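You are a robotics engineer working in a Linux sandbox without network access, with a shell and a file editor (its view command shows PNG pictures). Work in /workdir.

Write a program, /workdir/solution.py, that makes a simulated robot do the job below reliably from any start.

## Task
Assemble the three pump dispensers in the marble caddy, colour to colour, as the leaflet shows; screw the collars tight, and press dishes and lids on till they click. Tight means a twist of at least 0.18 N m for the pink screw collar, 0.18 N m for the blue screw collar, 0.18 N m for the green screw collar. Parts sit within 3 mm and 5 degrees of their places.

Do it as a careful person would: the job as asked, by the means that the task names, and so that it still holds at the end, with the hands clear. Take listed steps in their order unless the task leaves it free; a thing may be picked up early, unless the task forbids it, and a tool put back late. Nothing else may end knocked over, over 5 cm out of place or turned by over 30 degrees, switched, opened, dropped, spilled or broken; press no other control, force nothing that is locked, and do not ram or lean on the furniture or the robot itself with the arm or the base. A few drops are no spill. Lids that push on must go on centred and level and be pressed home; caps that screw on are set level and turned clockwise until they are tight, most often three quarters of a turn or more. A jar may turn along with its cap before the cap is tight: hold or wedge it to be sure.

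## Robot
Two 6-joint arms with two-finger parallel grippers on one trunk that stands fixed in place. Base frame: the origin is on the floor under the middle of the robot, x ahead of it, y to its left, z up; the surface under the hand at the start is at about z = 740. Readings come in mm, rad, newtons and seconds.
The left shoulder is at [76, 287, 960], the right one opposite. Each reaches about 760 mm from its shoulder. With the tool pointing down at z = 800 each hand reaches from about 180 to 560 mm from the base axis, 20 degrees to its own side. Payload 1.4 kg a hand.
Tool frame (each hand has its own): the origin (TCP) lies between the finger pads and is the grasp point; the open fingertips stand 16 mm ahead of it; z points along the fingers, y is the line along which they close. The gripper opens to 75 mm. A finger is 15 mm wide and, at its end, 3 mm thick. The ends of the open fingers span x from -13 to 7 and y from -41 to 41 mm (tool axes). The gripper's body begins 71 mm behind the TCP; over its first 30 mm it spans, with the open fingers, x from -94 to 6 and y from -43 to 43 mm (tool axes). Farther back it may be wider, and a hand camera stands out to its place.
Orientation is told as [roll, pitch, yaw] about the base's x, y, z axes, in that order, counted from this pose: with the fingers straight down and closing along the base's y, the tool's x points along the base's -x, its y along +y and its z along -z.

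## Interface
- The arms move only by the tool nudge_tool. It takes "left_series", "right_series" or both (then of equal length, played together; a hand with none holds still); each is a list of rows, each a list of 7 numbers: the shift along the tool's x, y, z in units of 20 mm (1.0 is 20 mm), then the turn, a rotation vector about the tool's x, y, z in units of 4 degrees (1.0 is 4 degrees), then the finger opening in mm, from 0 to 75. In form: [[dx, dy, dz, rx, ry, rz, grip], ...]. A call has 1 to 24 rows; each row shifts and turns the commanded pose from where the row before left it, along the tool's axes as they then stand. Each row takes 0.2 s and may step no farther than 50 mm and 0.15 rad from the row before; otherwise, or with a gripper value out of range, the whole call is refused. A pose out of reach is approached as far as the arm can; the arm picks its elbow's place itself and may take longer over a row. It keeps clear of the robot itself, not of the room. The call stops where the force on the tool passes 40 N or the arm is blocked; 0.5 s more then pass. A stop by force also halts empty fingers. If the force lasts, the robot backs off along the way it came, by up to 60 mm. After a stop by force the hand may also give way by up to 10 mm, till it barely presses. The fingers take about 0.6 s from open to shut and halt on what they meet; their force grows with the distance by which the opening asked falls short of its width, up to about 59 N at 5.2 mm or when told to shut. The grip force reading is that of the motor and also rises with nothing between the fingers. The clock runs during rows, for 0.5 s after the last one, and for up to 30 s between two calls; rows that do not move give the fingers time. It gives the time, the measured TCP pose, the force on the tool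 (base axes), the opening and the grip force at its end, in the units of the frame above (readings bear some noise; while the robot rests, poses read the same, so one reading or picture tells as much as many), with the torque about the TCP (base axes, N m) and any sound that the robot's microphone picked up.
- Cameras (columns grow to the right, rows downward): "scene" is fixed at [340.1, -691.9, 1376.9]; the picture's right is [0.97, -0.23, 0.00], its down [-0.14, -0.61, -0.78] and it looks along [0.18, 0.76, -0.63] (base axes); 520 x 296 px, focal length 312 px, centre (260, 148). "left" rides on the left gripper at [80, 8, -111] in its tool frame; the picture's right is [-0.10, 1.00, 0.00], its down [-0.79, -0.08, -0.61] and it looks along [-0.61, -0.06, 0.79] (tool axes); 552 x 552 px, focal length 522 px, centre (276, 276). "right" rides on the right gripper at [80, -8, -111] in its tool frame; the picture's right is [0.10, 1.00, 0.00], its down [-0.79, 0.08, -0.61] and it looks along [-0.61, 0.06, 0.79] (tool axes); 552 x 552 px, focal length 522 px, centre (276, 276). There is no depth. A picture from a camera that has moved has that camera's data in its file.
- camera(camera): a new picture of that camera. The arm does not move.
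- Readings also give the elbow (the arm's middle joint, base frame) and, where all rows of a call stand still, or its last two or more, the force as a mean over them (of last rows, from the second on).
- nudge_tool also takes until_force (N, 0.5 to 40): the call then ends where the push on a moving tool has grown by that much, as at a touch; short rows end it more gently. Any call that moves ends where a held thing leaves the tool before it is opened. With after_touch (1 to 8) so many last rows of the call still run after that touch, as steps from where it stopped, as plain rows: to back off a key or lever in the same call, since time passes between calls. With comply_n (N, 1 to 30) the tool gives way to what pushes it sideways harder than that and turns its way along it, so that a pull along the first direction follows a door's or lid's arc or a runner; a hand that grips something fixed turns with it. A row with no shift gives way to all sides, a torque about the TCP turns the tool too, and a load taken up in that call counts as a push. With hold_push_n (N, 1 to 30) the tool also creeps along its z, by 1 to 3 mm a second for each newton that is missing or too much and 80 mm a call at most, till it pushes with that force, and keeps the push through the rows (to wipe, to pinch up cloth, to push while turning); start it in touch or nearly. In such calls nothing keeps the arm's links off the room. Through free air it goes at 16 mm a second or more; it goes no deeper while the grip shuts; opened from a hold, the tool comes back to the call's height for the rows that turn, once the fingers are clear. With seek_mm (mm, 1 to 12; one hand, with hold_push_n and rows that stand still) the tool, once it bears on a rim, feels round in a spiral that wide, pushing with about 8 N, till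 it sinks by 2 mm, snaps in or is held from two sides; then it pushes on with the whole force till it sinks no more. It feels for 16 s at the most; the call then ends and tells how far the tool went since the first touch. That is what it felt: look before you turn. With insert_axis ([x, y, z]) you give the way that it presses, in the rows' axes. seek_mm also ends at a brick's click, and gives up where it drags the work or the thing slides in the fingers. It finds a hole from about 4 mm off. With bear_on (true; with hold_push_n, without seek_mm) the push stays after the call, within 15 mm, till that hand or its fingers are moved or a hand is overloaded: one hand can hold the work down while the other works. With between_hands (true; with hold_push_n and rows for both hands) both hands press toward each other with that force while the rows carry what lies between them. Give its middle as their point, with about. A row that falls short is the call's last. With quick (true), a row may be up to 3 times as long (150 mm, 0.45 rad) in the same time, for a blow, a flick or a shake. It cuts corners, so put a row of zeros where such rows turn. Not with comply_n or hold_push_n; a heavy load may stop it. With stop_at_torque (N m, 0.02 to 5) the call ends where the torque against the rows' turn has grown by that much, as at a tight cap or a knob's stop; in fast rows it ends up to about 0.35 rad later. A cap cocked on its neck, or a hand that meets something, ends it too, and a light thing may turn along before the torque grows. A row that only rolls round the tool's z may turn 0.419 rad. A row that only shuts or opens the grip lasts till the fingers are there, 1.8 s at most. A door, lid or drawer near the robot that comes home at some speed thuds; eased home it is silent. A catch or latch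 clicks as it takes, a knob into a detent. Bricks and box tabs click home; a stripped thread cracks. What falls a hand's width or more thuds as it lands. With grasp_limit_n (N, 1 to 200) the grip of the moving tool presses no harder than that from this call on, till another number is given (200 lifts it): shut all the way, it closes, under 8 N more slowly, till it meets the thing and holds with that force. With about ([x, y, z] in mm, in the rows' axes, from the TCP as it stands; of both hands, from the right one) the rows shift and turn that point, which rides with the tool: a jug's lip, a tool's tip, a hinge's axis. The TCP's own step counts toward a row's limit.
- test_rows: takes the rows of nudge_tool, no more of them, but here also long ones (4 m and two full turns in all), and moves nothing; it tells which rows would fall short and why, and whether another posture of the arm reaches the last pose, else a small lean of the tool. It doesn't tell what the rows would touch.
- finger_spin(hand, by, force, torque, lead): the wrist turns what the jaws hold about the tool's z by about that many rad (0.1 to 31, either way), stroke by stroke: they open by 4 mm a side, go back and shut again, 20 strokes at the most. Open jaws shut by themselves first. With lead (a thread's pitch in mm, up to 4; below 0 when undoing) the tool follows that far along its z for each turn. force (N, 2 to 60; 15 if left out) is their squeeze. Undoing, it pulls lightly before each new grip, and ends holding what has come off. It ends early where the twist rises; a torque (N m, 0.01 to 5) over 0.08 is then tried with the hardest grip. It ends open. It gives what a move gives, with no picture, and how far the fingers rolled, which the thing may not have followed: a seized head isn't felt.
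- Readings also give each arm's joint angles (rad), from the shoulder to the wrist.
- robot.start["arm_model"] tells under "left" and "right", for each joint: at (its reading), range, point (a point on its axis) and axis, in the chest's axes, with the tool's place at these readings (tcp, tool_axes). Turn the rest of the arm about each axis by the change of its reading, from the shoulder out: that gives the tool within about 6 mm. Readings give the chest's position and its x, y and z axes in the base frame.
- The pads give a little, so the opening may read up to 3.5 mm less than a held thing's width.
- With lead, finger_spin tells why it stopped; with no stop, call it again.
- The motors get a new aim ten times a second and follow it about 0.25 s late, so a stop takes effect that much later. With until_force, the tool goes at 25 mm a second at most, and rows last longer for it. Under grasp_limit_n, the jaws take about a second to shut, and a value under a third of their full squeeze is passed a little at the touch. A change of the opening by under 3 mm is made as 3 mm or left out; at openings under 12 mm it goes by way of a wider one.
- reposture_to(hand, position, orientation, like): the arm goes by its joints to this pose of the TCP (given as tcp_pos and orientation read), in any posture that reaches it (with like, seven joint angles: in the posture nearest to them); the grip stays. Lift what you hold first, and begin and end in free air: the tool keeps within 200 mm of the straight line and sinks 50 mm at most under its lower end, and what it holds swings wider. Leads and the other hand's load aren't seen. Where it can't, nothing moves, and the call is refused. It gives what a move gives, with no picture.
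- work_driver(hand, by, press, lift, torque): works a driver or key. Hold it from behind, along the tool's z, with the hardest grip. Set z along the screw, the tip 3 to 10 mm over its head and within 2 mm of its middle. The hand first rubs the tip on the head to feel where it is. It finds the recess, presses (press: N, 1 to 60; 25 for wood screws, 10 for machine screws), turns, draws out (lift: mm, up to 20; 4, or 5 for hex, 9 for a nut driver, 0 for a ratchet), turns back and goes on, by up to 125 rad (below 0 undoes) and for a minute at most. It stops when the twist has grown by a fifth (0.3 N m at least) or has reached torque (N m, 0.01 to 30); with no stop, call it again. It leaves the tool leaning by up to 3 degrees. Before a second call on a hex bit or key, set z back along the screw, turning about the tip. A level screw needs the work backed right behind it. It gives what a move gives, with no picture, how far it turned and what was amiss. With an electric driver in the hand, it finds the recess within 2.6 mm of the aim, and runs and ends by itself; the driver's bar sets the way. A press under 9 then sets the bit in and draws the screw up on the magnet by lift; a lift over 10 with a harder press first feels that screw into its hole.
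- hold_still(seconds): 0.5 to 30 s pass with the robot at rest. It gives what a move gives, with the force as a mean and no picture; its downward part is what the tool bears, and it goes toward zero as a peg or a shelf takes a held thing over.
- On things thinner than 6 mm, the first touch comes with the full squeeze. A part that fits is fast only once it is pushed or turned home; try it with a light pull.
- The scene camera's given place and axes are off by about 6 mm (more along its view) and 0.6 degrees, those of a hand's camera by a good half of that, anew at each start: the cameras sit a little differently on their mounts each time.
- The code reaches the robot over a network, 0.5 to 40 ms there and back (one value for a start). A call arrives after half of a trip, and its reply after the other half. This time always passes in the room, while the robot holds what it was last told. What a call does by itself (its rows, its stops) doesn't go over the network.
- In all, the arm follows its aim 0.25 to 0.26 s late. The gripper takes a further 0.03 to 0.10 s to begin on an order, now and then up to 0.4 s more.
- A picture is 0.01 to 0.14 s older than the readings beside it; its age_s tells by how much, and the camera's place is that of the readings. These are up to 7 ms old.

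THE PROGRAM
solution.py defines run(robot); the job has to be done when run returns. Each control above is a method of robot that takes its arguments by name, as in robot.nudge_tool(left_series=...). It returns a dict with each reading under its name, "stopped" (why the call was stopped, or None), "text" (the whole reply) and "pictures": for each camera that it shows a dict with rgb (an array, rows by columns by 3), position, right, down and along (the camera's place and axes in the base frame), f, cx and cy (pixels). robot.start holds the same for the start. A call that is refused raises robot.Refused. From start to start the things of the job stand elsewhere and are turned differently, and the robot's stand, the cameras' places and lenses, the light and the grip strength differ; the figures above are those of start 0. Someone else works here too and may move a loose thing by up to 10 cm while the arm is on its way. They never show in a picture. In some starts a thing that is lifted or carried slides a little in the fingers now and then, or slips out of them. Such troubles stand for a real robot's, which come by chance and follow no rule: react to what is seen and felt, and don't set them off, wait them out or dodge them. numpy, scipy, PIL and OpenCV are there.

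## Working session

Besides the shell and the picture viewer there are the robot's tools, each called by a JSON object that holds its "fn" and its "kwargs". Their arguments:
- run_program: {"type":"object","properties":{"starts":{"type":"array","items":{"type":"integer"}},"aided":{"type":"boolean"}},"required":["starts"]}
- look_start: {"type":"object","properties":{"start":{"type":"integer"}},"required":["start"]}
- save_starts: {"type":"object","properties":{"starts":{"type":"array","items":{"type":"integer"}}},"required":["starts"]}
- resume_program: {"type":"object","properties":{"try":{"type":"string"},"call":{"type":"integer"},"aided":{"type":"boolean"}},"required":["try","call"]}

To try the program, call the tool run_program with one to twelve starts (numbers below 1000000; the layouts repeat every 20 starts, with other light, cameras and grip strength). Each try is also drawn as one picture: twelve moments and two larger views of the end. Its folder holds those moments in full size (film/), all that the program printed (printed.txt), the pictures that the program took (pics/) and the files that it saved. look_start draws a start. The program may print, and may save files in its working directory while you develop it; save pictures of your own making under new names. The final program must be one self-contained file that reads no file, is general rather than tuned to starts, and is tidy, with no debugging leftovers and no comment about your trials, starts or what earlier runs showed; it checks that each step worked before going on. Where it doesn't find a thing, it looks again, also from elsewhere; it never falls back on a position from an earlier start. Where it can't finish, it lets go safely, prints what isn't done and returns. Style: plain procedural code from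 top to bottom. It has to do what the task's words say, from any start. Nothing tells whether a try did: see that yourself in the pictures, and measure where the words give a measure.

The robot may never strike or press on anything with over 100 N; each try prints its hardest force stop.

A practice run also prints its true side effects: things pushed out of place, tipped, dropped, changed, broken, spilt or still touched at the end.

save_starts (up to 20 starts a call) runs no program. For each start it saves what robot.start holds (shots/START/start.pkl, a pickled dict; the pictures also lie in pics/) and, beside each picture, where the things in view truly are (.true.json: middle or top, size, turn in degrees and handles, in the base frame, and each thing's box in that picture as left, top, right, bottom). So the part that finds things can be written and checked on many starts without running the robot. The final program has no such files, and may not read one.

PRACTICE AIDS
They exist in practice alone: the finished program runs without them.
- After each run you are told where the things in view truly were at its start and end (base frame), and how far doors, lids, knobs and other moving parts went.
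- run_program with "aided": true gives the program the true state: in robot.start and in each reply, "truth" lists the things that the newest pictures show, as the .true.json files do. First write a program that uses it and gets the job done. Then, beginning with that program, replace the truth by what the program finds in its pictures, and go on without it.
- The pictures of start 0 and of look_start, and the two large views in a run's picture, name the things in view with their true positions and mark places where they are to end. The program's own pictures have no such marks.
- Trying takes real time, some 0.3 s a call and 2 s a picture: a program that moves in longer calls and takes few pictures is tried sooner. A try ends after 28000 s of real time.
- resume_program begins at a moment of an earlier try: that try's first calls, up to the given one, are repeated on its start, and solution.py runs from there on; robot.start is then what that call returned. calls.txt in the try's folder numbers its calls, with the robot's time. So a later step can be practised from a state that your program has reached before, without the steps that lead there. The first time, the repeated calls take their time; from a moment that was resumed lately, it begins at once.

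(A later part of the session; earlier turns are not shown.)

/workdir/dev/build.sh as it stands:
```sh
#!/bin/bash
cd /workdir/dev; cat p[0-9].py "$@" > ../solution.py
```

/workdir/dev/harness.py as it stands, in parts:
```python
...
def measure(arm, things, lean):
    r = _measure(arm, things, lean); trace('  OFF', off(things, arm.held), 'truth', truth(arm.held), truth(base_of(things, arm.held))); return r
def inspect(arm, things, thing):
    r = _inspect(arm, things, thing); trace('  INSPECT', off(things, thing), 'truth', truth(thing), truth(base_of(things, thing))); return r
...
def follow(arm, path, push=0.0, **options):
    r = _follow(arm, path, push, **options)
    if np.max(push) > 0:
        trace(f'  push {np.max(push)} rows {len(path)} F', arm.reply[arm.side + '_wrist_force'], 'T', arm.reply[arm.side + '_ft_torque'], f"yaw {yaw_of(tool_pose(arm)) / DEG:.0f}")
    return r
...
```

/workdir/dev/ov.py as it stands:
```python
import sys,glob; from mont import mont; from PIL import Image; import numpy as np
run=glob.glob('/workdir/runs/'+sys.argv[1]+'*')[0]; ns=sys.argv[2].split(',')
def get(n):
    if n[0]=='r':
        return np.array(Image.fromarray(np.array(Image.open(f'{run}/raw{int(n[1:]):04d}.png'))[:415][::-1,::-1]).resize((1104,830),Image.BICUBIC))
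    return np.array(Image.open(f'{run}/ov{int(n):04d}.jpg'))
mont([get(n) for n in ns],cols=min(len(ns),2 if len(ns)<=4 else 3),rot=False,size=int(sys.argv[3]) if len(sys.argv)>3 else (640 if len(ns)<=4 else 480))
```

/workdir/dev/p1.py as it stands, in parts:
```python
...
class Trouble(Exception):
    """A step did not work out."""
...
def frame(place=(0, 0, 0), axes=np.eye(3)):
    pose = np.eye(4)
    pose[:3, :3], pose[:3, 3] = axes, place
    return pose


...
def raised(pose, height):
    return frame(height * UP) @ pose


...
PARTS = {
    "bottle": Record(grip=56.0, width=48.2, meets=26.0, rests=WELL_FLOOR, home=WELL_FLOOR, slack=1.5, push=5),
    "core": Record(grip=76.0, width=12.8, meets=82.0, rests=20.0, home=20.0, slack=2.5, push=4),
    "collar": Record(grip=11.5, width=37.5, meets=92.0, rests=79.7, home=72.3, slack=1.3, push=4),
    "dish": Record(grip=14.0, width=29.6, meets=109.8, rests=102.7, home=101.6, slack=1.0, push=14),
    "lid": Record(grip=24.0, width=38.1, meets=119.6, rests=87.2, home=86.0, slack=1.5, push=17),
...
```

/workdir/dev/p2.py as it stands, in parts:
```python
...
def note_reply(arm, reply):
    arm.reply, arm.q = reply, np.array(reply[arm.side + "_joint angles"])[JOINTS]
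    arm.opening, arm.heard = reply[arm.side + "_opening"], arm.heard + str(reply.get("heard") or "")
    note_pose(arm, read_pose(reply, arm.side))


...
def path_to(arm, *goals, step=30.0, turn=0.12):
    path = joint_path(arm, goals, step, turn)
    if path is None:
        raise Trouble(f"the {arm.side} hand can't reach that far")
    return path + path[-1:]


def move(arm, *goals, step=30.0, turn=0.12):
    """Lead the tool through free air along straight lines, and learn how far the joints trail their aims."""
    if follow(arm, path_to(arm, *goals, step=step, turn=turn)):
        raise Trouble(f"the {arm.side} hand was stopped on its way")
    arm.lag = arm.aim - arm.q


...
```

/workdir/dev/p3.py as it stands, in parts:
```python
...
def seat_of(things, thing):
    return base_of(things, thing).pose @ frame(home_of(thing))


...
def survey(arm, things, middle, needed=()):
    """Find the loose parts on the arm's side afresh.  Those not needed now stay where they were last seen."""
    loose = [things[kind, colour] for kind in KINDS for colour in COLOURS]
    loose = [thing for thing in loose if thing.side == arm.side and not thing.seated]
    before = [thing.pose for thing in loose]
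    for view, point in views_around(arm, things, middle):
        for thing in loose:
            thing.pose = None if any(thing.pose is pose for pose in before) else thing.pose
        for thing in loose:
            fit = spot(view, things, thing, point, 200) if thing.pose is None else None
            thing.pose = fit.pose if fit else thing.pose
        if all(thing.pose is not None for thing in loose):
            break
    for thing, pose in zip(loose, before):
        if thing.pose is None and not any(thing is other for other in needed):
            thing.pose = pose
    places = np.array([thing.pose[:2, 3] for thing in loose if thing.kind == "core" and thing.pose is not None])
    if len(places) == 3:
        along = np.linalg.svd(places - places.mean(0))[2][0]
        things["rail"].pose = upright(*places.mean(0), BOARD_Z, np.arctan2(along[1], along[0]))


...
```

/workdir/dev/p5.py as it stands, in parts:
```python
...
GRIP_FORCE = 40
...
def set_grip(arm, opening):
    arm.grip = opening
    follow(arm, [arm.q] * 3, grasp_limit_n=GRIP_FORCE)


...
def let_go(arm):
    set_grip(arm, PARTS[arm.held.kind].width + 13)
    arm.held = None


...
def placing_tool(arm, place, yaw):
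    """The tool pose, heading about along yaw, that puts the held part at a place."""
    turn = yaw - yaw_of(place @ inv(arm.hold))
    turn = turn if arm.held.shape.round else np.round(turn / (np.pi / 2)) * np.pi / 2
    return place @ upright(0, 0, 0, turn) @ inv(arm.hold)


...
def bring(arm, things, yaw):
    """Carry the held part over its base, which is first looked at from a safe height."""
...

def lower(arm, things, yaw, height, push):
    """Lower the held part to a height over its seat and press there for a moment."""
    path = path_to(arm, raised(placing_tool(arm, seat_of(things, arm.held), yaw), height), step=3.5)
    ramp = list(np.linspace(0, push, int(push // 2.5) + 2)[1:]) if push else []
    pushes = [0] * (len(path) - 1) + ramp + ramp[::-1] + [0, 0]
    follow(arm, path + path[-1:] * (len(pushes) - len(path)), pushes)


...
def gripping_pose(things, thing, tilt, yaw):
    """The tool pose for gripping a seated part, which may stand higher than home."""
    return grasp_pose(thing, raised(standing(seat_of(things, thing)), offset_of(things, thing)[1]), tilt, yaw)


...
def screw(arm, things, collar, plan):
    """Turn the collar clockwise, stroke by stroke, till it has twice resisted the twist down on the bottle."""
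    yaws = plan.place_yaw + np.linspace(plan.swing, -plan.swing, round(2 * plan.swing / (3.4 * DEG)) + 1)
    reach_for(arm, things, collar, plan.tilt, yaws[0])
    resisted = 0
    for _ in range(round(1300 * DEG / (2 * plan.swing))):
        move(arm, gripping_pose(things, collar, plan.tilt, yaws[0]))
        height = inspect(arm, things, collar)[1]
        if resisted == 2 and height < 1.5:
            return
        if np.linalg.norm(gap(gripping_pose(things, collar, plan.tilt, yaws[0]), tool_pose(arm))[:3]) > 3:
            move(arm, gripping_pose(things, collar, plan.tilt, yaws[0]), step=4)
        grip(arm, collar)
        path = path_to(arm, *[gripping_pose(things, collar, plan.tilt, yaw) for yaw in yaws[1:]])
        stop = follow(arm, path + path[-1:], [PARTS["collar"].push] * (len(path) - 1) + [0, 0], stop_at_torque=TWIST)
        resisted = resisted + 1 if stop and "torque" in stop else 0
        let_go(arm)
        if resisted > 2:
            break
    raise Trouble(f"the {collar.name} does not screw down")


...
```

```bash
cd /workdir; cp solution.py dev/old/sol_019.py; grep -vE "^     " runs/019_start0/trace.txt | grep -v "^ #" | cut -c1-170 | sed -e 's/truth.*) (/ /' | head -230
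```

```text
CHECKPOINT bottle_pink 92
PLAN left pink bottle {'cost': 8.5, 'tilt': 25.0, 'swing': 0.0, 'pick_yaw': -18.1, 'place_yaw': -89.9}
  grip 47.5 34.3 part in tool [-1.16 -0.15 -1.33]
  OFF [1.8 -3.0 24.4 | 0.2 -0.2 0.1]  [483.0, 40.0, 753.0], -90.0, 0)
  OFF [1.6 -2.3 24.5 | 0.3 -0.2 0.1]  [483.0, 40.0, 753.0], -90.0, 0)
  OFF [0.5 0.8 23.7 | 0.3 -0.0 -0.2]  [483.0, 40.0, 753.0], -90.0, 0)
  push 3.0 rows 13 F [-1.2, -0.5, -0.8] T [0.01, 0.0, 0.0] yaw -90
  OFF [0.2 -0.3 0.5 | -0.4 0.3 0.0]  [483.0, 40.0, 753.0], -90.0, 0)
  INSPECT [0.5 -0.4 0.3 | -0.5 -0.5 -0.1]  [483.0, 40.0, 753.0], -90.0, 0)
CHECKPOINT core_green 116
PLAN left green core {'cost': 8.5, 'tilt': 30.0, 'swing': 0.0, 'pick_yaw': 13.6, 'place_yaw': -37.4}
  grip 12.5 7.8 part in tool [-0.65 -1.45 -0.02]
  OFF [0.4 -2.7 67.0 | 0.4 0.3 0.0]  [487.0, -28.0, 789.0], -90.0, 0)
  OFF [-0.7 0.1 65.6 | 0.4 0.4 0.0]  [487.0, -28.0, 789.0], -90.0, 0)
  OFF [0.7 1.0 50.7 | 0.6 0.2 0.0]  [487.0, -28.0, 789.0], -90.0, 0)
  push 3.0 rows 21 F [-1.2, 0.5, -0.1] T [-0.03, -0.03, -0.01] yaw -38
  OFF [0.1 -0.1 1.9 | -0.1 0.1 0.0]  [487.0, -28.0, 789.0], -90.0, 0)
  push 6.0 rows 9 F [0.0, 1.0, -0.3] T [0.0, 0.01, -0.01] yaw -38
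  OFF [-0.5 0.6 1.4 | -0.5 -0.4 0.0]  [487.0, -28.0, 789.0], -90.0, 0)
  INSPECT [-0.0 0.4 0.2 | 0.2 0.3 0.0]  [487.0, -28.0, 789.0], -90.0, 0)
CHECKPOINT core_blue 142
PLAN left blue core {'cost': 7.4, 'tilt': 25.0, 'swing': 0.0, 'pick_yaw': 23.3, 'place_yaw': -31.6}
  grip 12.0 30.6 part in tool [-0.2  -0.85  0.05]
  OFF [-1.7 -1.0 66.4 | 0.4 0.5 0.0]  [487.0, 40.0, 789.0], 180.0, 0)
  OFF [-0.4 0.8 46.4 | 0.6 0.4 0.0]  [487.0, 40.0, 789.0], 180.0, 0)
  push 3.0 rows 20 F [-0.4, 1.2, -0.2] T [-0.01, 0.0, 0.01] yaw -32
  OFF [-1.3 0.4 0.6 | -0.3 0.7 0.0]  [487.0, 40.0, 789.0], -180.0, 0)
  INSPECT [0.2 0.5 0.0 | 0.3 0.0 0.0]  [487.0, 40.0, 789.0], -180.0, 0)
CHECKPOINT core_pink 164
PLAN left pink core {'cost': 7.8, 'tilt': 20.0, 'swing': 0.0, 'pick_yaw': 1.3, 'place_yaw': -24.3}
  grip 12.0 29.1 part in tool [-1.39  0.92 -1.39]
  OFF [-0.6 -1.0 66.8 | 0.1 0.2 0.0]  [487.0, 108.0, 789.0], 180.0, 0)
  OFF [-2.0 -0.5 50.7 | 0.1 0.9 0.0]  [487.0, 108.0, 789.0], 180.0, 0)
  push 3.0 rows 21 F [-1.3, -0.3, 0.5] T [0.02, -0.03, 0.0] yaw -24
  OFF [0.4 0.2 -0.7 | 0.1 -0.0 0.0]  [487.0, 108.0, 789.0], 180.0, 0)
  INSPECT [0.1 0.4 -0.4 | 0.1 0.0 0.0]  [487.0, 108.0, 789.0], 180.0, 0)
CHECKPOINT collar_pink 187
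PLAN right pink collar {'cost': 9.9, 'tilt': 35.0, 'swing': 30.0, 'pick_yaw': 99.0, 'place_yaw': 43.8}
  grip 37.0 34.3 part in tool [ 0.66  1.39 -1.12]
  OFF [-0.4 -1.3 24.6 | -0.3 -0.2 0.0]  [487.0, 108.0, 789.0], 180.0, 0)
  OFF [-0.6 0.5 24.7 | -0.3 0.1 0.0]  [487.0, 108.0, 789.0], 180.0, 0)
  push 3.0 rows 11 F [0.1, 0.2, 1.4] T [-0.02, 0.09, 0.03] yaw 44
  OFF [0.1 0.1 6.2 | 0.1 0.1 0.0]  [486.0, 108.0, 789.0], -180.0, 1)
  INSPECT [-0.2 -1.8 7.7 | 0.2 -0.2 0.0]  [487.0, 108.0, 789.0], -180.0, 0)
  grip 37.0 34.5 part in tool [ 0.31 -0.69 -0.61]
  push 4 rows 20 F [-0.9, -1.0, 0.1] T [0.0, -0.03, 0.04] yaw 14
  INSPECT [-0.4 -2.0 7.8 | 0.5 -0.3 0.0]  [487.0, 108.0, 789.0], 179.0, 0)
  grip 37.0 34.5 part in tool [ 0.54  0.76 -0.81]
  push 4 rows 20 F [-2.3, -3.4, -1.3] T [0.01, -0.09, 0.06] yaw 15
  INSPECT [-0.1 -1.8 7.2 | 0.3 0.0 0.0]  [487.0, 108.0, 789.0], 179.0, 0)
  grip 37.0 35.6 part in tool [ 1.8   2.16 -0.54]
  push 4 rows 20 F [-0.9, -0.6, 0.4] T [-0.03, -0.03, 0.01] yaw 14
  INSPECT [0.1 -1.9 6.6 | 0.2 -0.1 0.0]  [487.0, 108.0, 789.0], -180.0, 0)
  grip 37.0 34.2 part in tool [2.38 1.62 0.48]
  push 4 rows 20 F [-2.3, -2.9, -0.1] T [-0.01, -0.04, 0.04] yaw 14
  INSPECT [-0.2 -3.0 6.2 | 0.8 -0.1 0.0]  [487.0, 108.0, 789.0], 179.0, 0)
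  grip 37.0 35.1 part in tool [ 2.91  0.33 -0.23]
  push 4 rows 20 F [-2.8, -5.1, -0.4] T [-0.03, -0.03, 0.04] yaw 14
  INSPECT [-0.0 -2.0 5.6 | 0.5 0.0 0.0]  [487.0, 108.0, 789.0], 179.0, 0)
  grip 37.0 34.0 part in tool [ 2.04 -0.35 -3.21]
  push 4 rows 20 F [-1.6, -1.2, 0.0] T [0.06, -0.04, -0.02] yaw 14
  INSPECT [-0.1 -2.0 5.0 | 0.3 -0.1 0.0]  [487.0, 108.0, 789.0], 180.0, 0)
  grip 37.0 35.4 part in tool [ 2.32  0.48 -0.15]
  push 4 rows 20 F [1.8, 2.6, 0.8] T [-0.1, 0.04, 0.02] yaw 14
  INSPECT [-0.1 -0.7 2.8 | -0.1 0.3 0.0]  [487.0, 108.0, 789.0], 180.0, 0)
  grip 37.0 35.3 part in tool [ 1.66  1.32 -0.61]
  push 4 rows 20 F [2.4, 3.5, 0.9] T [-0.07, 0.08, 0.07] yaw 14
  INSPECT [-0.5 -1.5 2.5 | 0.4 -0.1 0.0]  [487.0, 108.0, 789.0], 180.0, 0)
  grip 37.0 34.4 part in tool [ 1.3   2.04 -0.56]
  push 4 rows 20 F [-1.1, -1.4, -0.4] T [0.01, -0.08, 0.02] yaw 14
  INSPECT [-0.7 -2.2 2.1 | 0.7 -0.5 0.0]  [487.0, 108.0, 789.0], -180.0, 0)
  grip 37.0 35.2 part in tool [ 0.17  1.9  -0.76]
  push 4 rows 20 F [-0.4, -1.5, -0.4] T [-0.01, -0.02, 0.01] yaw 14
  INSPECT [-0.0 -0.4 1.2 | 0.1 0.3 0.0]  [487.0, 108.0, 789.0], 180.0, 0)
  grip 36.8 35.2 part in tool [ 0.46  0.18 -0.22]
  push 4 rows 20 F [-2.1, -2.6, 0.1] T [-0.01, 0.03, 0.05] yaw 14
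  INSPECT [-0.5 -0.4 0.9 | -0.1 -0.1 0.0]  [487.0, 108.0, 789.0], -179.0, 0)
  grip 37.0 34.9 part in tool [-1.71  0.63 -0.35]
  push 4 rows 20 F [1.3, 1.1, -0.1] T [-0.05, 0.06, 0.02] yaw 15
  INSPECT [-0.0 -1.4 0.5 | 0.4 0.1 0.0]  [487.0, 108.0, 789.0], -180.0, 0)
  grip 37.0 35.4 part in tool [ 0.61  2.02 -0.09]
  !273 stopped in row 9 (right hand): the torque grew by the amount asked; the commanded pose is now the measured one None
  push 4 rows 20 F [0.1, 0.3, 0.1] T [0.02, -0.04, 0.01] yaw 50
  INSPECT [-0.6 -2.5 0.7 | 1.2 -0.3 0.0]  [487.0, 108.0, 789.0], 180.0, 0)
  grip 37.0 35.0 part in tool [ 0.63  0.35 -2.17]
  !279 stopped in row 3 (right hand): the torque grew by the amount asked; the commanded pose is now the measured one None
  push 4 rows 20 F [-2.6, -2.0, 0.0] T [0.01, -0.06, 0.01] yaw 73
  INSPECT [-0.4 -1.2 0.4 | 0.2 -0.1 0.0]  [487.0, 108.0, 789.0], -179.0, 0)
  INSPECT [-0.1 -0.1 0.3 | -0.2 -0.1 0.0]  [487.0, 108.0, 789.0], -179.0, 0)
CHECKPOINT collar_blue 284
PLAN right blue collar {'cost': 9.2, 'tilt': 25.0, 'swing': 30.0, 'pick_yaw': 86.4, 'place_yaw': 38.7}
  grip 36.8 34.5 part in tool [-0.61  0.55 -0.47]
  OFF [-2.8 -0.9 24.7 | -0.4 0.3 0.0]  [487.0, 40.0, 789.0], 180.0, 0)
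  OFF [1.7 -0.0 26.8 | 0.0 -0.3 0.0]  [487.0, 40.0, 789.0], 180.0, 0)
  push 3.0 rows 12 F [-1.5, -1.3, 3.1] T [-0.02, 0.02, -0.01] yaw 39
  OFF [4.2 -0.1 17.9 | 0.9 -1.0 0.0]  [487.0, 40.0, 789.0], 180.0, 0)
  push 6.0 rows 12 F [-0.1, -0.2, 4.2] T [0.01, 0.05, 0.03] yaw 39
  OFF [4.3 0.3 17.8 | 1.0 -1.0 0.0]  [487.0, 40.0, 789.0], 180.0, 0)
  OFF [1.3 -2.5 26.1 | 0.4 -0.2 0.0]  [487.0, 40.0, 789.0], 180.0, 0)
  OFF [1.1 -1.7 28.5 | 0.1 0.1 0.0]  [487.0, 40.0, 789.0], 180.0, 0)
  OFF [0.8 -0.1 25.7 | 0.1 -0.2 0.0]  [487.0, 40.0, 789.0], 180.0, 0)
  push 3.0 rows 12 F [1.4, 0.5, 1.8] T [-0.08, 0.08, 0.0] yaw 39
  OFF [0.2 0.2 6.0 | -0.6 0.2 0.0]  [487.0, 40.0, 789.0], 180.0, 0)
  INSPECT [0.1 0.1 6.2 | -0.4 0.4 0.0]  [487.0, 40.0, 789.0], 180.0, 0)
  grip 36.8 35.8 part in tool [-0.38 -0.33 -1.71]
  push 4 rows 20 F [2.8, 2.3, 0.3] T [0.0, 0.03, 0.0] yaw 9
  INSPECT [0.1 -0.0 5.7 | -0.1 0.2 0.0]  [487.0, 40.0, 789.0], 180.0, 0)
  grip 36.8 35.7 part in tool [0.19 0.85 1.34]
  push 4 rows 20 F [-1.0, -1.6, 0.0] T [0.01, -0.04, 0.06] yaw 9
  INSPECT [-0.0 -0.2 5.4 | 0.0 0.3 0.0]  [487.0, 40.0, 789.0], 180.0, 0)
  grip 37.0 35.1 part in tool [ 0.62  1.33 -0.5 ]
  push 4 rows 20 F [-1.1, -1.8, -0.3] T [0.0, -0.02, 0.01] yaw 9
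  INSPECT [-0.1 -0.3 5.0 | 0.1 0.2 0.0]  [487.0, 40.0, 789.0], 179.0, 0)
  grip 37.0 35.3 part in tool [0.15 1.52 0.52]
  push 4 rows 20 F [1.0, 1.1, 1.2] T [-0.04, -0.02, 0.02] yaw 9
  INSPECT [0.0 -0.2 4.4 | 0.1 0.3 0.0]  [487.0, 40.0, 789.0], -180.0, 0)
  grip 37.0 34.5 part in tool [-1.54  1.62 -0.72]
  push 4 rows 20 F [1.6, 1.1, -0.2] T [0.01, 0.01, 0.02] yaw 9
  INSPECT [-0.0 -0.3 4.0 | 0.1 0.1 0.0]  [487.0, 40.0, 789.0], 180.0, 0)
  grip 37.0 35.0 part in tool [1.08 1.3  0.14]
  push 4 rows 20 F [-2.1, -1.1, -1.0] T [0.02, -0.04, 0.03] yaw 9
  INSPECT [-0.1 -0.4 3.5 | 0.2 0.2 0.0]  [487.0, 40.0, 789.0], 180.0, 0)
  grip 36.8 34.4 part in tool [1.02 2.05 0.28]
  push 4 rows 20 F [0.6, -0.4, -0.2] T [0.02, 0.0, 0.03] yaw 9
  INSPECT [0.1 -0.2 2.9 | 0.2 0.3 0.0]  [487.0, 40.0, 789.0], 180.0, 0)
  grip 37.0 34.7 part in tool [-0.32  0.35 -0.26]
  push 4 rows 20 F [-0.5, -0.8, -0.7] T [0.02, -0.02, 0.06] yaw 10
  INSPECT [-0.0 -0.3 2.4 | 0.2 0.3 0.0]  [487.0, 40.0, 789.0], 180.0, 0)
  grip 37.0 34.6 part in tool [-0.24  0.14 -0.16]
  push 4 rows 20 F [-1.2, -0.2, -0.3] T [0.04, -0.03, 0.03] yaw 9
  INSPECT [-0.2 -0.4 2.0 | 0.2 0.3 0.0]  [487.0, 40.0, 789.0], 180.0, 0)
  grip 36.8 34.6 part in tool [2.63 1.17 0.83]
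  push 4 rows 20 F [-0.6, -0.6, 0.2] T [0.04, -0.06, 0.01] yaw 9
  INSPECT [-0.1 -0.4 1.5 | 0.5 0.4 0.0]  [487.0, 40.0, 789.0], 179.0, 0)
  grip 37.2 35.2 part in tool [-1.27  0.17 -0.3 ]
  push 4 rows 20 F [-4.1, -3.1, 0.7] T [0.03, -0.05, 0.03] yaw 10
  INSPECT [-0.1 -0.1 0.9 | -0.0 0.3 0.0]  [487.0, 40.0, 789.0], -179.0, 0)
  grip 37.0 34.9 part in tool [ 0.38  1.06 -0.17]
  push 4 rows 20 F [-1.8, -0.7, -0.4] T [0.02, -0.02, 0.01] yaw 9
  INSPECT [0.1 -0.2 0.5 | 0.2 0.4 0.0]  [487.0, 40.0, 789.0], 180.0, 0)
  grip 37.0 34.6 part in tool [-0.12  2.45  1.01]
  !381 stopped in row 9 (right hand): the torque grew by the amount asked; the commanded pose is now the measured one None
  push 4 rows 20 F [-0.9, -1.6, 0.3] T [0.01, 0.0, -0.01] yaw 44
  INSPECT [-0.3 -0.1 0.3 | 0.1 0.1 0.0]  [487.0, 40.0, 789.0], 180.0, 0)
  grip 37.0 35.2 part in tool [0.91 1.91 1.44]
  !387 stopped in row 3 (right hand): the torque grew by the amount asked; the commanded pose is now the measured one None
  push 4 rows 20 F [-0.5, -0.3, -0.8] T [0.03, 0.02, -0.04] yaw 67
  INSPECT [-0.2 -0.0 0.2 | 0.1 0.0 0.0]  [487.0, 40.0, 789.0], -180.0, 0)
  INSPECT [-0.2 0.2 0.2 | 0.1 -0.0 0.0]  [487.0, 40.0, 789.0], -180.0, 0)
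CHECKPOINT collar_green 392
PLAN right green collar {'cost': 7.7, 'tilt': 15.0, 'swing': 30.0, 'pick_yaw': -2.7, 'place_yaw': 32.5}
  grip 36.8 34.4 part in tool [0.64 1.04 1.31]
  OFF [-2.3 -1.0 21.0 | -0.5 0.8 0.0]  [487.0, -28.0, 789.0], -90.0, 0)
  OFF [0.9 0.7 26.5 | -0.0 0.0 0.0]  [487.0, -28.0, 789.0], -90.0, 0)
  push 3.0 rows 12 F [-2.5, -1.5, 0.0] T [0.03, -0.05, 0.0] yaw 32
  OFF [0.5 0.4 5.2 | 0.2 0.5 0.0]  [486.0, -29.0, 789.0], -90.0, 1)
  INSPECT [0.2 0.4 5.7 | 0.1 0.5 0.0]  [487.0, -28.0, 789.0], -90.0, 0)
  grip 36.8 35.1 part in tool [-0.27  0.09  1.  ]
  push 4 rows 20 F [-0.7, -1.1, 0.7] T [0.02, 0.01, 0.04] yaw 3
  INSPECT [0.2 0.2 5.6 | 0.2 0.7 0.0]  [487.0, -28.0, 789.0], -91.0, 0)
  grip 36.8 34.7 part in tool [-0.24  0.3  -2.16]
  push 4 rows 20 F [-1.2, 0.5, -0.6] T [0.05, -0.01, 0.03] yaw 3
  INSPECT [-0.0 0.3 4.9 | -0.1 0.5 0.0]  [487.0, -28.0, 789.0], -90.0, 0)
  grip 36.8 34.8 part in tool [-0.71  0.89  1.59]
  push 4 rows 20 F [-1.5, -0.5, 0.3] T [-0.02, -0.05, 0.05] yaw 3
  INSPECT [0.2 0.2 4.4 | 0.1 0.3 0.0]  [487.0, -28.0, 789.0], -91.0, 0)
  grip 36.8 34.9 part in tool [ 0.68 -0.44 -0.82]
  push 4 rows 20 F [1.9, 1.5, 1.4] T [0.01, 0.01, 0.05] yaw 3
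  INSPECT [-0.0 0.2 4.0 | -0.2 0.0 0.0]  [487.0, -28.0, 789.0], -91.0, 0)
  grip 36.8 34.6 part in tool [ 1.54  1.61 -0.23]
  push 4 rows 20 F [-1.8, -1.4, 0.3] T [0.0, -0.07, 0.03] yaw 3
  INSPECT [0.2 0.3 3.5 | 0.1 0.4 0.0]  [487.0, -28.0, 789.0], -91.0, 0)
  grip 37.0 34.8 part in tool [-0.92  2.12  0.98]
  push 4 rows 20 F [-1.0, -0.4, -0.2] T [0.0, -0.05, 0.0] yaw 3
  INSPECT [0.2 0.2 3.0 | 0.1 0.4 0.0]  [487.0, -28.0, 789.0], -90.0, 0)
  grip 36.8 35.1 part in tool [-0.52  0.71 -0.21]
  push 4 rows 20 F [-1.2, -0.4, -0.4] T [-0.01, -0.05, 0.01] yaw 3
  INSPECT [0.2 0.3 2.4 | -0.0 0.1 0.0]  [487.0, -28.0, 789.0], -91.0, 0)
  grip 36.8 35.3 part in tool [ 0.61 -0.46 -2.03]
  push 4 rows 20 F [0.9, 1.3, -0.6] T [0.0, -0.01, 0.03] yaw 3
  INSPECT [0.2 0.3 2.1 | -0.0 -0.3 0.0]  [487.0, -28.0, 789.0], -91.0, 0)
  grip 37.0 34.7 part in tool [-3.3  -1.33 -3.15]
  push 4 rows 20 F [-0.2, -0.6, -0.4] T [-0.02, 0.0, 0.05] yaw 3
  INSPECT [0.2 0.3 1.5 | 0.2 0.1 0.0]  [487.0, -28.0, 789.0], -91.0, 0)
  grip 37.0 34.3 part in tool [-0.38  0.43  0.72]
  push 4 rows 20 F [3.8, 2.5, 1.8] T [-0.07, -0.01, 0.04] yaw 3
  INSPECT [0.4 0.4 0.8 | -0.0 0.4 0.0]  [487.0, -28.0, 789.0], -91.0, 0)
  grip 37.0 34.7 part in tool [-1.75 -0.58 -2.28]
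  push 4 rows 20 F [-0.9, 0.2, -0.8] T [0.01, 0.03, 0.04] yaw 3
  INSPECT [0.2 0.3 0.5 | -0.0 0.4 0.0]  [487.0, -28.0, 789.0], -91.0, 0)
  grip 37.0 34.7 part in tool [0.5  1.14 0.88]
  push 4 rows 20 F [-0.8, -0.9, -0.1] T [0.0, 0.0, 0.07] yaw 3
  INSPECT [0.3 0.3 -0.1 | 0.2 0.5 0.0]  [487.0, -28.0, 789.0], -91.0, 0)
  grip 37.0 34.5 part in tool [-1.65 -0.49 -0.28]
  !483 stopped in row 8 (right hand): the torque grew by the amount asked; the commanded pose is now the measured one None
  push 4 rows 20 F [0.5, -0.1, 0.0] T [-0.01, -0.02, -0.02] yaw 41
  INSPECT [0.1 0.3 -0.3 | -0.0 0.3 0.0]  [487.0, -28.0, 789.0], -90.0, 0)
  grip 37.0 34.5 part in tool [-0.5  -0.38 -0.23]
  !489 stopped in row 3 (right hand): the torque grew by the amount asked; the commanded pose is now the measured one None
  push 4 rows 20 F [0.0, 0.6, 0.0] T [0.02, -0.05, -0.01] yaw 62
  INSPECT [0.2 0.4 -0.3 | -0.2 0.1 0.0]  [487.0, -28.0, 789.0], -90.0, 0)
  INSPECT [-0.1 0.3 -0.2 | 0.2 0.0 0.0]  [487.0, -28.0, 789.0], -90.0, 0)
CHECKPOINT dish_pink 494
PLAN right pink dish {'cost': 8.3, 'tilt': 35.0, 'swing': 0.0, 'pick_yaw': 19.0, 'place_yaw': 43.9}
  grip 28.5 34.3 part in tool [-0.6   0.43 -0.1 ]
  OFF [1.0 0.2 15.7 | -0.2 0.1 0.0]  [487.0, 108.0, 789.0], -179.0, 0)
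  push 3.0 rows 11 F [0.6, 1.2, 1.1] T [-0.01, 0.02, 0.0] yaw 44
  OFF [0.1 -0.2 1.5 | 0.3 -0.5 0.0]  [488.0, 108.0, 789.0], -180.0, 0)
  !512 None snap
  push 14.0 rows 15 F [-3.4, -2.1, 0.9] T [-0.02, -0.02, -0.04] yaw 44
  INSPECT [-0.9 -1.1 1.0 | 0.5 -0.5 0.0]  [487.0, 108.0, 789.0], 180.0, 0)
CHECKPOINT dish_blue 515
PLAN right blue dish {'cost': 7.5, 'tilt': 30.0, 'swing': 0.0, 'pick_yaw': -2.7, 'place_yaw': 38.8}
  grip 29.0 34.3 part in tool [1.56 0.52 0.27]
  OFF [-0.5 0.4 17.9 | -0.4 0.0 0.0]  [487.0, 40.0, 789.0], -180.0, 0)
  push 3.0 rows 11 F [-1.1, -0.4, 0.5] T [0.04, 0.01, -0.03] yaw 39
  OFF [0.2 -0.2 1.6 | 0.2 -0.5 0.0]  [487.0, 40.0, 789.0], -180.0, 0)
  !535 None snap
  push 14.0 rows 15 F [-1.8, -0.7, 2.5] T [0.04, 0.0, -0.03] yaw 39
  INSPECT [-0.7 -1.0 1.1 | 0.3 -0.4 0.0]  [487.0, 40.0, 789.0], -180.0, 0)
CHECKPOINT dish_green 538
PLAN right green dish {'cost': 6.5, 'tilt': 20.0, 'swing': 0.0, 'pick_yaw': 8.5, 'place_yaw': 32.7}
  grip 28.8 34.7 part in tool [ 0.37 -0.22  1.02]
  OFF [-0.4 0.2 15.0 | -0.4 -0.2 0.0]  [487.0, -28.0, 789.0], -90.0, 0)
  push 3.0 rows 10 F [-2.0, -1.6, -1.1] T [0.03, -0.03, -0.05] yaw 32
  OFF [0.5 0.8 1.2 | -0.2 -0.6 0.0]  [487.0, -28.0, 789.0], -90.0, 0)
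  !556 None snap
  push 14.0 rows 15 F [3.4, 1.5, 2.3] T [-0.02, 0.05, 0.0] yaw 32
  INSPECT [-0.9 -0.6 1.3 | -0.0 0.2 0.0]  [487.0, -28.0, 789.0], -90.0, 0)
CHECKPOINT lid_pink 559
```

View /workdir/runs/019_start0/film.png

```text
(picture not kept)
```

```bash
cd /workdir && sed -n '/CHECKPOINT lid_pink/,$p' runs/019_start0/trace.txt | grep -v "^ #" | grep -v " ok " | cut -c1-150 ; grep -c FAIL runs/019_start0/trace.txt; grep " ok " runs/019_start0/trace.txt | awk '{k=$2; q=$5; if(!(k in m)||q<m[k])m[k]=q; s[k]+=q; n[k]++} END{for(k in m)print k,m[k],s[k]/n[k],n[k]}'
```

```text
CHECKPOINT lid_pink 559
PLAN right pink lid {'cost': 7.6, 'tilt': 40.0, 'swing': 0.0, 'pick_yaw': -2.7, 'place_yaw': 44.1}
  grip 37.5 34.9 part in tool [-0.36  1.36 -0.14]
  OFF [-0.4 3.4 41.9 | 0.3 -0.2 0.0] truth ([487.0, 111.0, 896.0], -46.0, 0) ([487.0, 108.0, 789.0], 180.0, 0)
  OFF [-0.6 -1.8 37.4 | -0.3 -0.1 0.0] truth ([487.0, 106.0, 890.0], -46.0, 1) ([487.0, 108.0, 789.0], 180.0, 0)
  OFF [0.7 -2.1 38.1 | -0.1 -0.1 0.0] truth ([488.0, 106.0, 892.0], -46.0, 1) ([487.0, 108.0, 789.0], 180.0, 0)
  OFF [2.3 -1.0 43.2 | 0.2 -0.4 0.0] truth ([489.0, 107.0, 897.0], -46.0, 1) ([487.0, 108.0, 789.0], 180.0, 0)
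  OFF [0.9 -1.9 40.1 | -0.2 0.3 0.0] truth ([488.0, 106.0, 894.0], -46.0, 1) ([487.0, 108.0, 789.0], 180.0, 0)
  OFF [1.1 -1.9 21.5 | 0.5 -0.0 0.0] truth ([489.0, 107.0, 875.0], -46.0, 1) ([487.0, 108.0, 789.0], 180.0, 0)
  push 3.0 rows 12 F [-0.3, -0.4, 2.8] T [-0.05, 0.06, 0.02] yaw 44
  OFF [1.7 -0.1 6.0 | 1.1 -0.4 0.0] truth ([490.0, 109.0, 860.0], -46.0, 0) ([488.0, 109.0, 789.0], 180.0, 0)
  push 6.0 rows 10 F [-2.1, -1.7, 1.3] T [0.0, 0.02, 0.03] yaw 44
  OFF [1.3 -0.1 6.0 | 0.5 -0.4 0.0] truth ([490.0, 109.0, 859.0], -46.0, 1) ([488.0, 109.0, 789.0], 180.0, 0)
  OFF [0.6 1.1 33.8 | -0.2 0.6 0.0] truth ([489.0, 110.0, 887.0], -46.0, 2) ([487.0, 108.0, 789.0], 180.0, 0)
  OFF [-1.0 -0.7 17.7 | -0.2 0.3 0.0] truth ([487.0, 108.0, 871.0], -46.0, 2) ([487.0, 108.0, 789.0], 180.0, 0)
  push 3.0 rows 11 F [-2.1, -1.6, -0.9] T [-0.01, -0.03, -0.01] yaw 44
  OFF [-0.1 -0.1 2.2 | -0.1 -0.0 0.0] truth ([488.0, 109.0, 856.0], -46.0, 1) ([487.0, 108.0, 789.0], -180.0, 0)
  !595 None snap
  push 17.0 rows 17 F [-0.7, -1.0, -1.3] T [0.03, -0.01, 0.01] yaw 44
  INSPECT [-0.5 -0.5 0.6 | 0.6 -0.5 0.0] truth ([487.0, 108.0, 854.0], -46.0, 0) ([487.0, 108.0, 789.0], 180.0, 0)
CHECKPOINT lid_blue 598
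PLAN right blue lid {'cost': 6.6, 'tilt': 30.0, 'swing': 0.0, 'pick_yaw': 15.5, 'place_yaw': 39.0}
  grip 37.8 33.5 part in tool [-1.22  1.17 -1.02]
  OFF [-0.7 -1.1 42.7 | 0.0 0.1 0.0] truth ([486.0, 39.0, 897.0], -69.0, 1) ([487.0, 40.0, 789.0], -180.0, 0)
  OFF [1.0 -0.0 41.5 | 0.2 -0.3 0.0] truth ([488.0, 40.0, 896.0], -69.0, 1) ([487.0, 40.0, 789.0], -180.0, 0)
  OFF [1.2 -0.3 22.7 | 0.3 0.0 0.0] truth ([488.0, 40.0, 877.0], -69.0, 1) ([487.0, 40.0, 789.0], -180.0, 0)
  push 3.0 rows 13 F [-1.3, -0.4, 2.1] T [-0.01, 0.02, 0.01] yaw 39
  OFF [0.2 -0.0 1.2 | 0.5 -0.2 0.0] truth ([489.0, 40.0, 855.0], -69.0, 1) ([488.0, 40.0, 789.0], 180.0, 1)
  !620 None snap
  push 17.0 rows 17 F [-1.1, -1.3, 2.0] T [-0.01, 0.0, 0.0] yaw 39
  INSPECT [-0.6 -0.3 0.2 | 0.0 -0.1 0.0] truth ([487.0, 40.0, 854.0], -69.0, 0) ([487.0, 40.0, 789.0], 180.0, 0)
CHECKPOINT lid_green 623
PLAN right green lid {'cost': 6.2, 'tilt': 25.0, 'swing': 0.0, 'pick_yaw': 6.6, 'place_yaw': 32.9}
  grip 37.5 34.4 part in tool [0.71 0.68 0.21]
  OFF [-0.8 0.3 42.9 | 0.2 -0.2 0.0] truth ([486.0, -28.0, 897.0], -67.0, 0) ([487.0, -28.0, 789.0], -90.0, 0)
  OFF [0.6 0.5 25.3 | 0.3 -1.1 0.0] truth ([488.0, -28.0, 879.0], -67.0, 0) ([487.0, -28.0, 789.0], -90.0, 0)
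  push 3.0 rows 13 F [1.5, 0.6, 1.6] T [-0.06, 0.04, -0.02] yaw 33
  OFF [1.6 0.6 5.2 | 0.5 0.5 0.0] truth ([489.0, -28.0, 859.0], -67.0, 1) ([487.0, -28.0, 789.0], -90.0, 0)
  push 6.0 rows 10 F [2.0, 2.0, 1.8] T [-0.01, 0.08, 0.01] yaw 33
  OFF [1.8 0.5 5.4 | 0.7 -0.1 0.0] truth ([489.0, -28.0, 860.0], -67.0, 0) ([487.0, -28.0, 789.0], -90.0, 0)
  OFF [3.3 -1.4 43.1 | -0.0 -0.5 0.0] truth ([490.0, -30.0, 898.0], -67.0, 1) ([487.0, -28.0, 789.0], -90.0, 0)
  OFF [0.4 -1.4 40.8 | -0.3 -0.2 0.0] truth ([487.0, -30.0, 895.0], -67.0, 1) ([487.0, -28.0, 789.0], -90.0, 0)
  OFF [0.0 0.4 23.1 | 0.3 -0.4 0.0] truth ([488.0, -28.0, 877.0], -67.0, 1) ([487.0, -28.0, 789.0], -90.0, 0)
  push 3.0 rows 13 F [0.0, -0.3, 1.3] T [-0.01, 0.01, -0.03] yaw 33
  OFF [1.3 1.6 5.4 | 0.4 0.2 0.0] truth ([489.0, -27.0, 859.0], -67.0, 1) ([487.0, -28.0, 789.0], -90.0, 0)
  push 6.0 rows 10 F [1.2, -0.2, 2.2] T [-0.04, 0.07, 0.0] yaw 33
  OFF [1.7 1.7 5.2 | 0.6 0.1 0.0] truth ([489.0, -27.0, 860.0], -67.0, 0) ([487.0, -28.0, 789.0], -90.0, 0)
  OFF [0.2 -0.2 37.5 | -0.2 0.4 0.0] truth ([488.0, -28.0, 892.0], -67.0, 1) ([487.0, -28.0, 789.0], -90.0, 0)
  OFF [0.5 -1.1 22.8 | -0.1 -0.5 0.0] truth ([488.0, -29.0, 876.0], -67.0, 1) ([487.0, -28.0, 789.0], -90.0, 0)
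  push 3.0 rows 13 F [-2.2, -0.6, 1.3] T [-0.02, 0.04, -0.02] yaw 33
  OFF [2.0 0.6 5.0 | 0.4 -0.1 0.0] truth ([489.0, -28.0, 860.0], -67.0, 0) ([487.0, -28.0, 789.0], -90.0, 0)
  push 6.0 rows 10 F [-0.2, -1.1, 2.5] T [-0.01, 0.02, 0.02] yaw 33
  OFF [2.1 0.9 5.0 | 0.5 -0.3 0.0] truth ([489.0, -27.0, 860.0], -67.0, 0) ([487.0, -28.0, 789.0], -90.0, 0)
  OFF [1.0 -0.8 38.6 | -0.1 -0.6 0.0] truth ([488.0, -29.0, 893.0], -67.0, 1) ([487.0, -28.0, 789.0], -90.0, 0)
  OFF [1.5 0.3 27.2 | -0.0 -0.5 0.0] truth ([489.0, -28.0, 881.0], -67.0, 0) ([487.0, -28.0, 789.0], -90.0, 0)
  push 3.0 rows 14 F [-0.6, -0.3, 0.3] T [-0.02, -0.01, 0.0] yaw 33
  OFF [0.5 0.6 1.5 | -0.3 0.7 0.0] truth ([487.0, -28.0, 856.0], -67.0, 1) ([487.0, -28.0, 789.0], -90.0, 0)
  !671 None snap
  push 17.0 rows 17 F [2.7, 1.6, -0.7] T [-0.01, 0.07, 0.0] yaw 33
  INSPECT [-0.3 0.0 -0.2 | 0.1 0.2 0.0] truth ([487.0, -28.0, 854.0], -67.0, 0) ([487.0, -28.0, 789.0], -90.0, 0)
>>> cpu 88 calls 675
0
core 0.75 0.928125 32
dish 0.65 0.845714 28
lid 0.69 0.897736 53
ok n 0 6
bottle 0.64 0.844718 142
collar 0.75 0.879383 81
```

```bash
cd /workdir
./py - <<'E'
p=open('dev/p5.py').read()
p=p.replace('''    arm.grip = opening
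    follow(arm, [arm.q] * 3, grasp_limit_n=GRIP_FORCE)
''','''    arm.grip = float(opening)
    rows = [[0, 0, 0, 0, 0, 0, arm.grip]] * 3
    note_reply(arm, arm.robot.nudge_tool(**{arm.side + "_series": rows}, grasp_limit_n=GRIP_FORCE))
''')
a=p.index('def lower'); b=p.index('def inspect')
p=p[:a]+'''def lower(arm, things, yaw, height, push=0.0, shift=(0, 0)):
    """Lower the held part to a height over its seat, shifted sideways, and press there for a moment."""
    path = path_to(arm, frame((*shift, height)) @ placing_tool(arm, seat_of(things, arm.held), yaw), step=3.5)
    ramp = list(np.linspace(0, push, int(push // 2.5) + 2)[1:]) if push else []
    pushes = [0] * (len(path) - 1) + ramp + ramp[::-1] + [0, 0]
    follow(arm, path + path[-1:] * (len(pushes) - len(path)), pushes)


def work_in(arm, things, yaw):
    """Lower the lined-up part to rest, sliding it toward the middle where it catches on an edge; whether it got there."""
    thing, part = arm.held, PARTS[arm.held.kind]
    over, rest = part.meets - part.home, part.rests - part.home
    if over - rest > 25:
        lower(arm, things, yaw, over - 12)
        if measure(arm, things, 0.02)[1] > over - 4:
            return False
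    level, push, shift = rest, 3, -0.8 * np.array([np.cos(yaw), np.sin(yaw)])      # a touch drives the hand forward
    for _ in range(4):
        lower(arm, things, yaw, level, push, shift)
        aside, height, _ = measure(arm, things, 0.02)
        if height < rest + 1.8:
            return True
        if aside > 1.0:
            level, push, shift = max(height - 2, rest), 3, (seat_of(things, thing) - thing.pose)[:2, 3] * min(1.5, 3 / aside)
        else:
            level, push, shift = rest, 6, (0, 0)
    return False


def set_on(arm, things, yaw):
    """Bring the held part to rest on its base.  The joints stick, so it is lined up by repeating the same descent."""
    thing, part = arm.held, PARTS[arm.held.kind]
    bring(arm, things, yaw)
    slack = part.slack
    for _ in range(12):
        tool = raised(placing_tool(arm, seat_of(things, thing), yaw), part.meets - part.home)
        move(arm, raised(tool, 26), raised(tool, 7), step=4)
        if measure(arm, things, 0.005)[0] > slack:
            slack += 0.2
        elif work_in(arm, things, yaw):
            thing.seated = True
            return
    raise Trouble(f"the {thing.name} does not go on")


'''+p[b:]
p=p.replace('''        height = inspect(arm, things, collar)[1]
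        if resisted == 2 and height < 1.5:
            return
''','''        inspect(arm, things, collar)
''')
p=p.replace('''        resisted = resisted + 1 if stop and "torque" in stop else 0
        let_go(arm)
        if resisted > 2:
            break
''','''        if stop:
            follow(arm, [arm.q] * 2)
        let_go(arm)
        resisted = resisted + 1 if stop and "torque" in stop else 0
        if resisted == 2:
            move(arm, gripping_pose(things, collar, plan.tilt, plan.place_yaw))
            return
''')
open('dev/p5.py','w').write(p)
p=open('dev/p3.py').read()
p=p.replace('''    places = np.array([thing.pose[:2, 3] for thing in loose if thing.kind == "core"''','''    dishes = [thing for thing in loose if thing.kind == "dish" and thing.pose is not None]
    for dish, pose in zip(dishes, sorted((dish.pose for dish in dishes), key=lambda pose: -pose[1, 3])):
        dish.pose = pose
    places = np.array([thing.pose[:2, 3] for thing in loose if thing.kind == "core"''')
open('dev/p3.py','w').write(p)
E
dev/build.sh harness.py; ./py dev/ov.py 019 514,537,266,597
```

```text
Traceback (most recent call last):
  File "/workdir/dev/ov.py", line 7, in <module>
    mont([get(n) for n in ns],cols=min(len(ns),2 if len(ns)<=4 else 3),rot=False,size=int(sys.argv[3]) if len(sys.argv)>3 else (640 if len(ns)<=4 else 480))
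          ~~~^^^
  File "/workdir/dev/ov.py", line 6, in get
    return np.array(Image.open(f'{run}/ov{int(n):04d}.jpg'))
                    ~~~~~~~~~~^^^^^^^^^^^^^^^^^^^^^^^^^^^^^
    fp = builtins.open(filename, "rb")
FileNotFoundError: [Errno 2] No such file or directory: '/workdir/runs/019_start0/ov0514.jpg'
```

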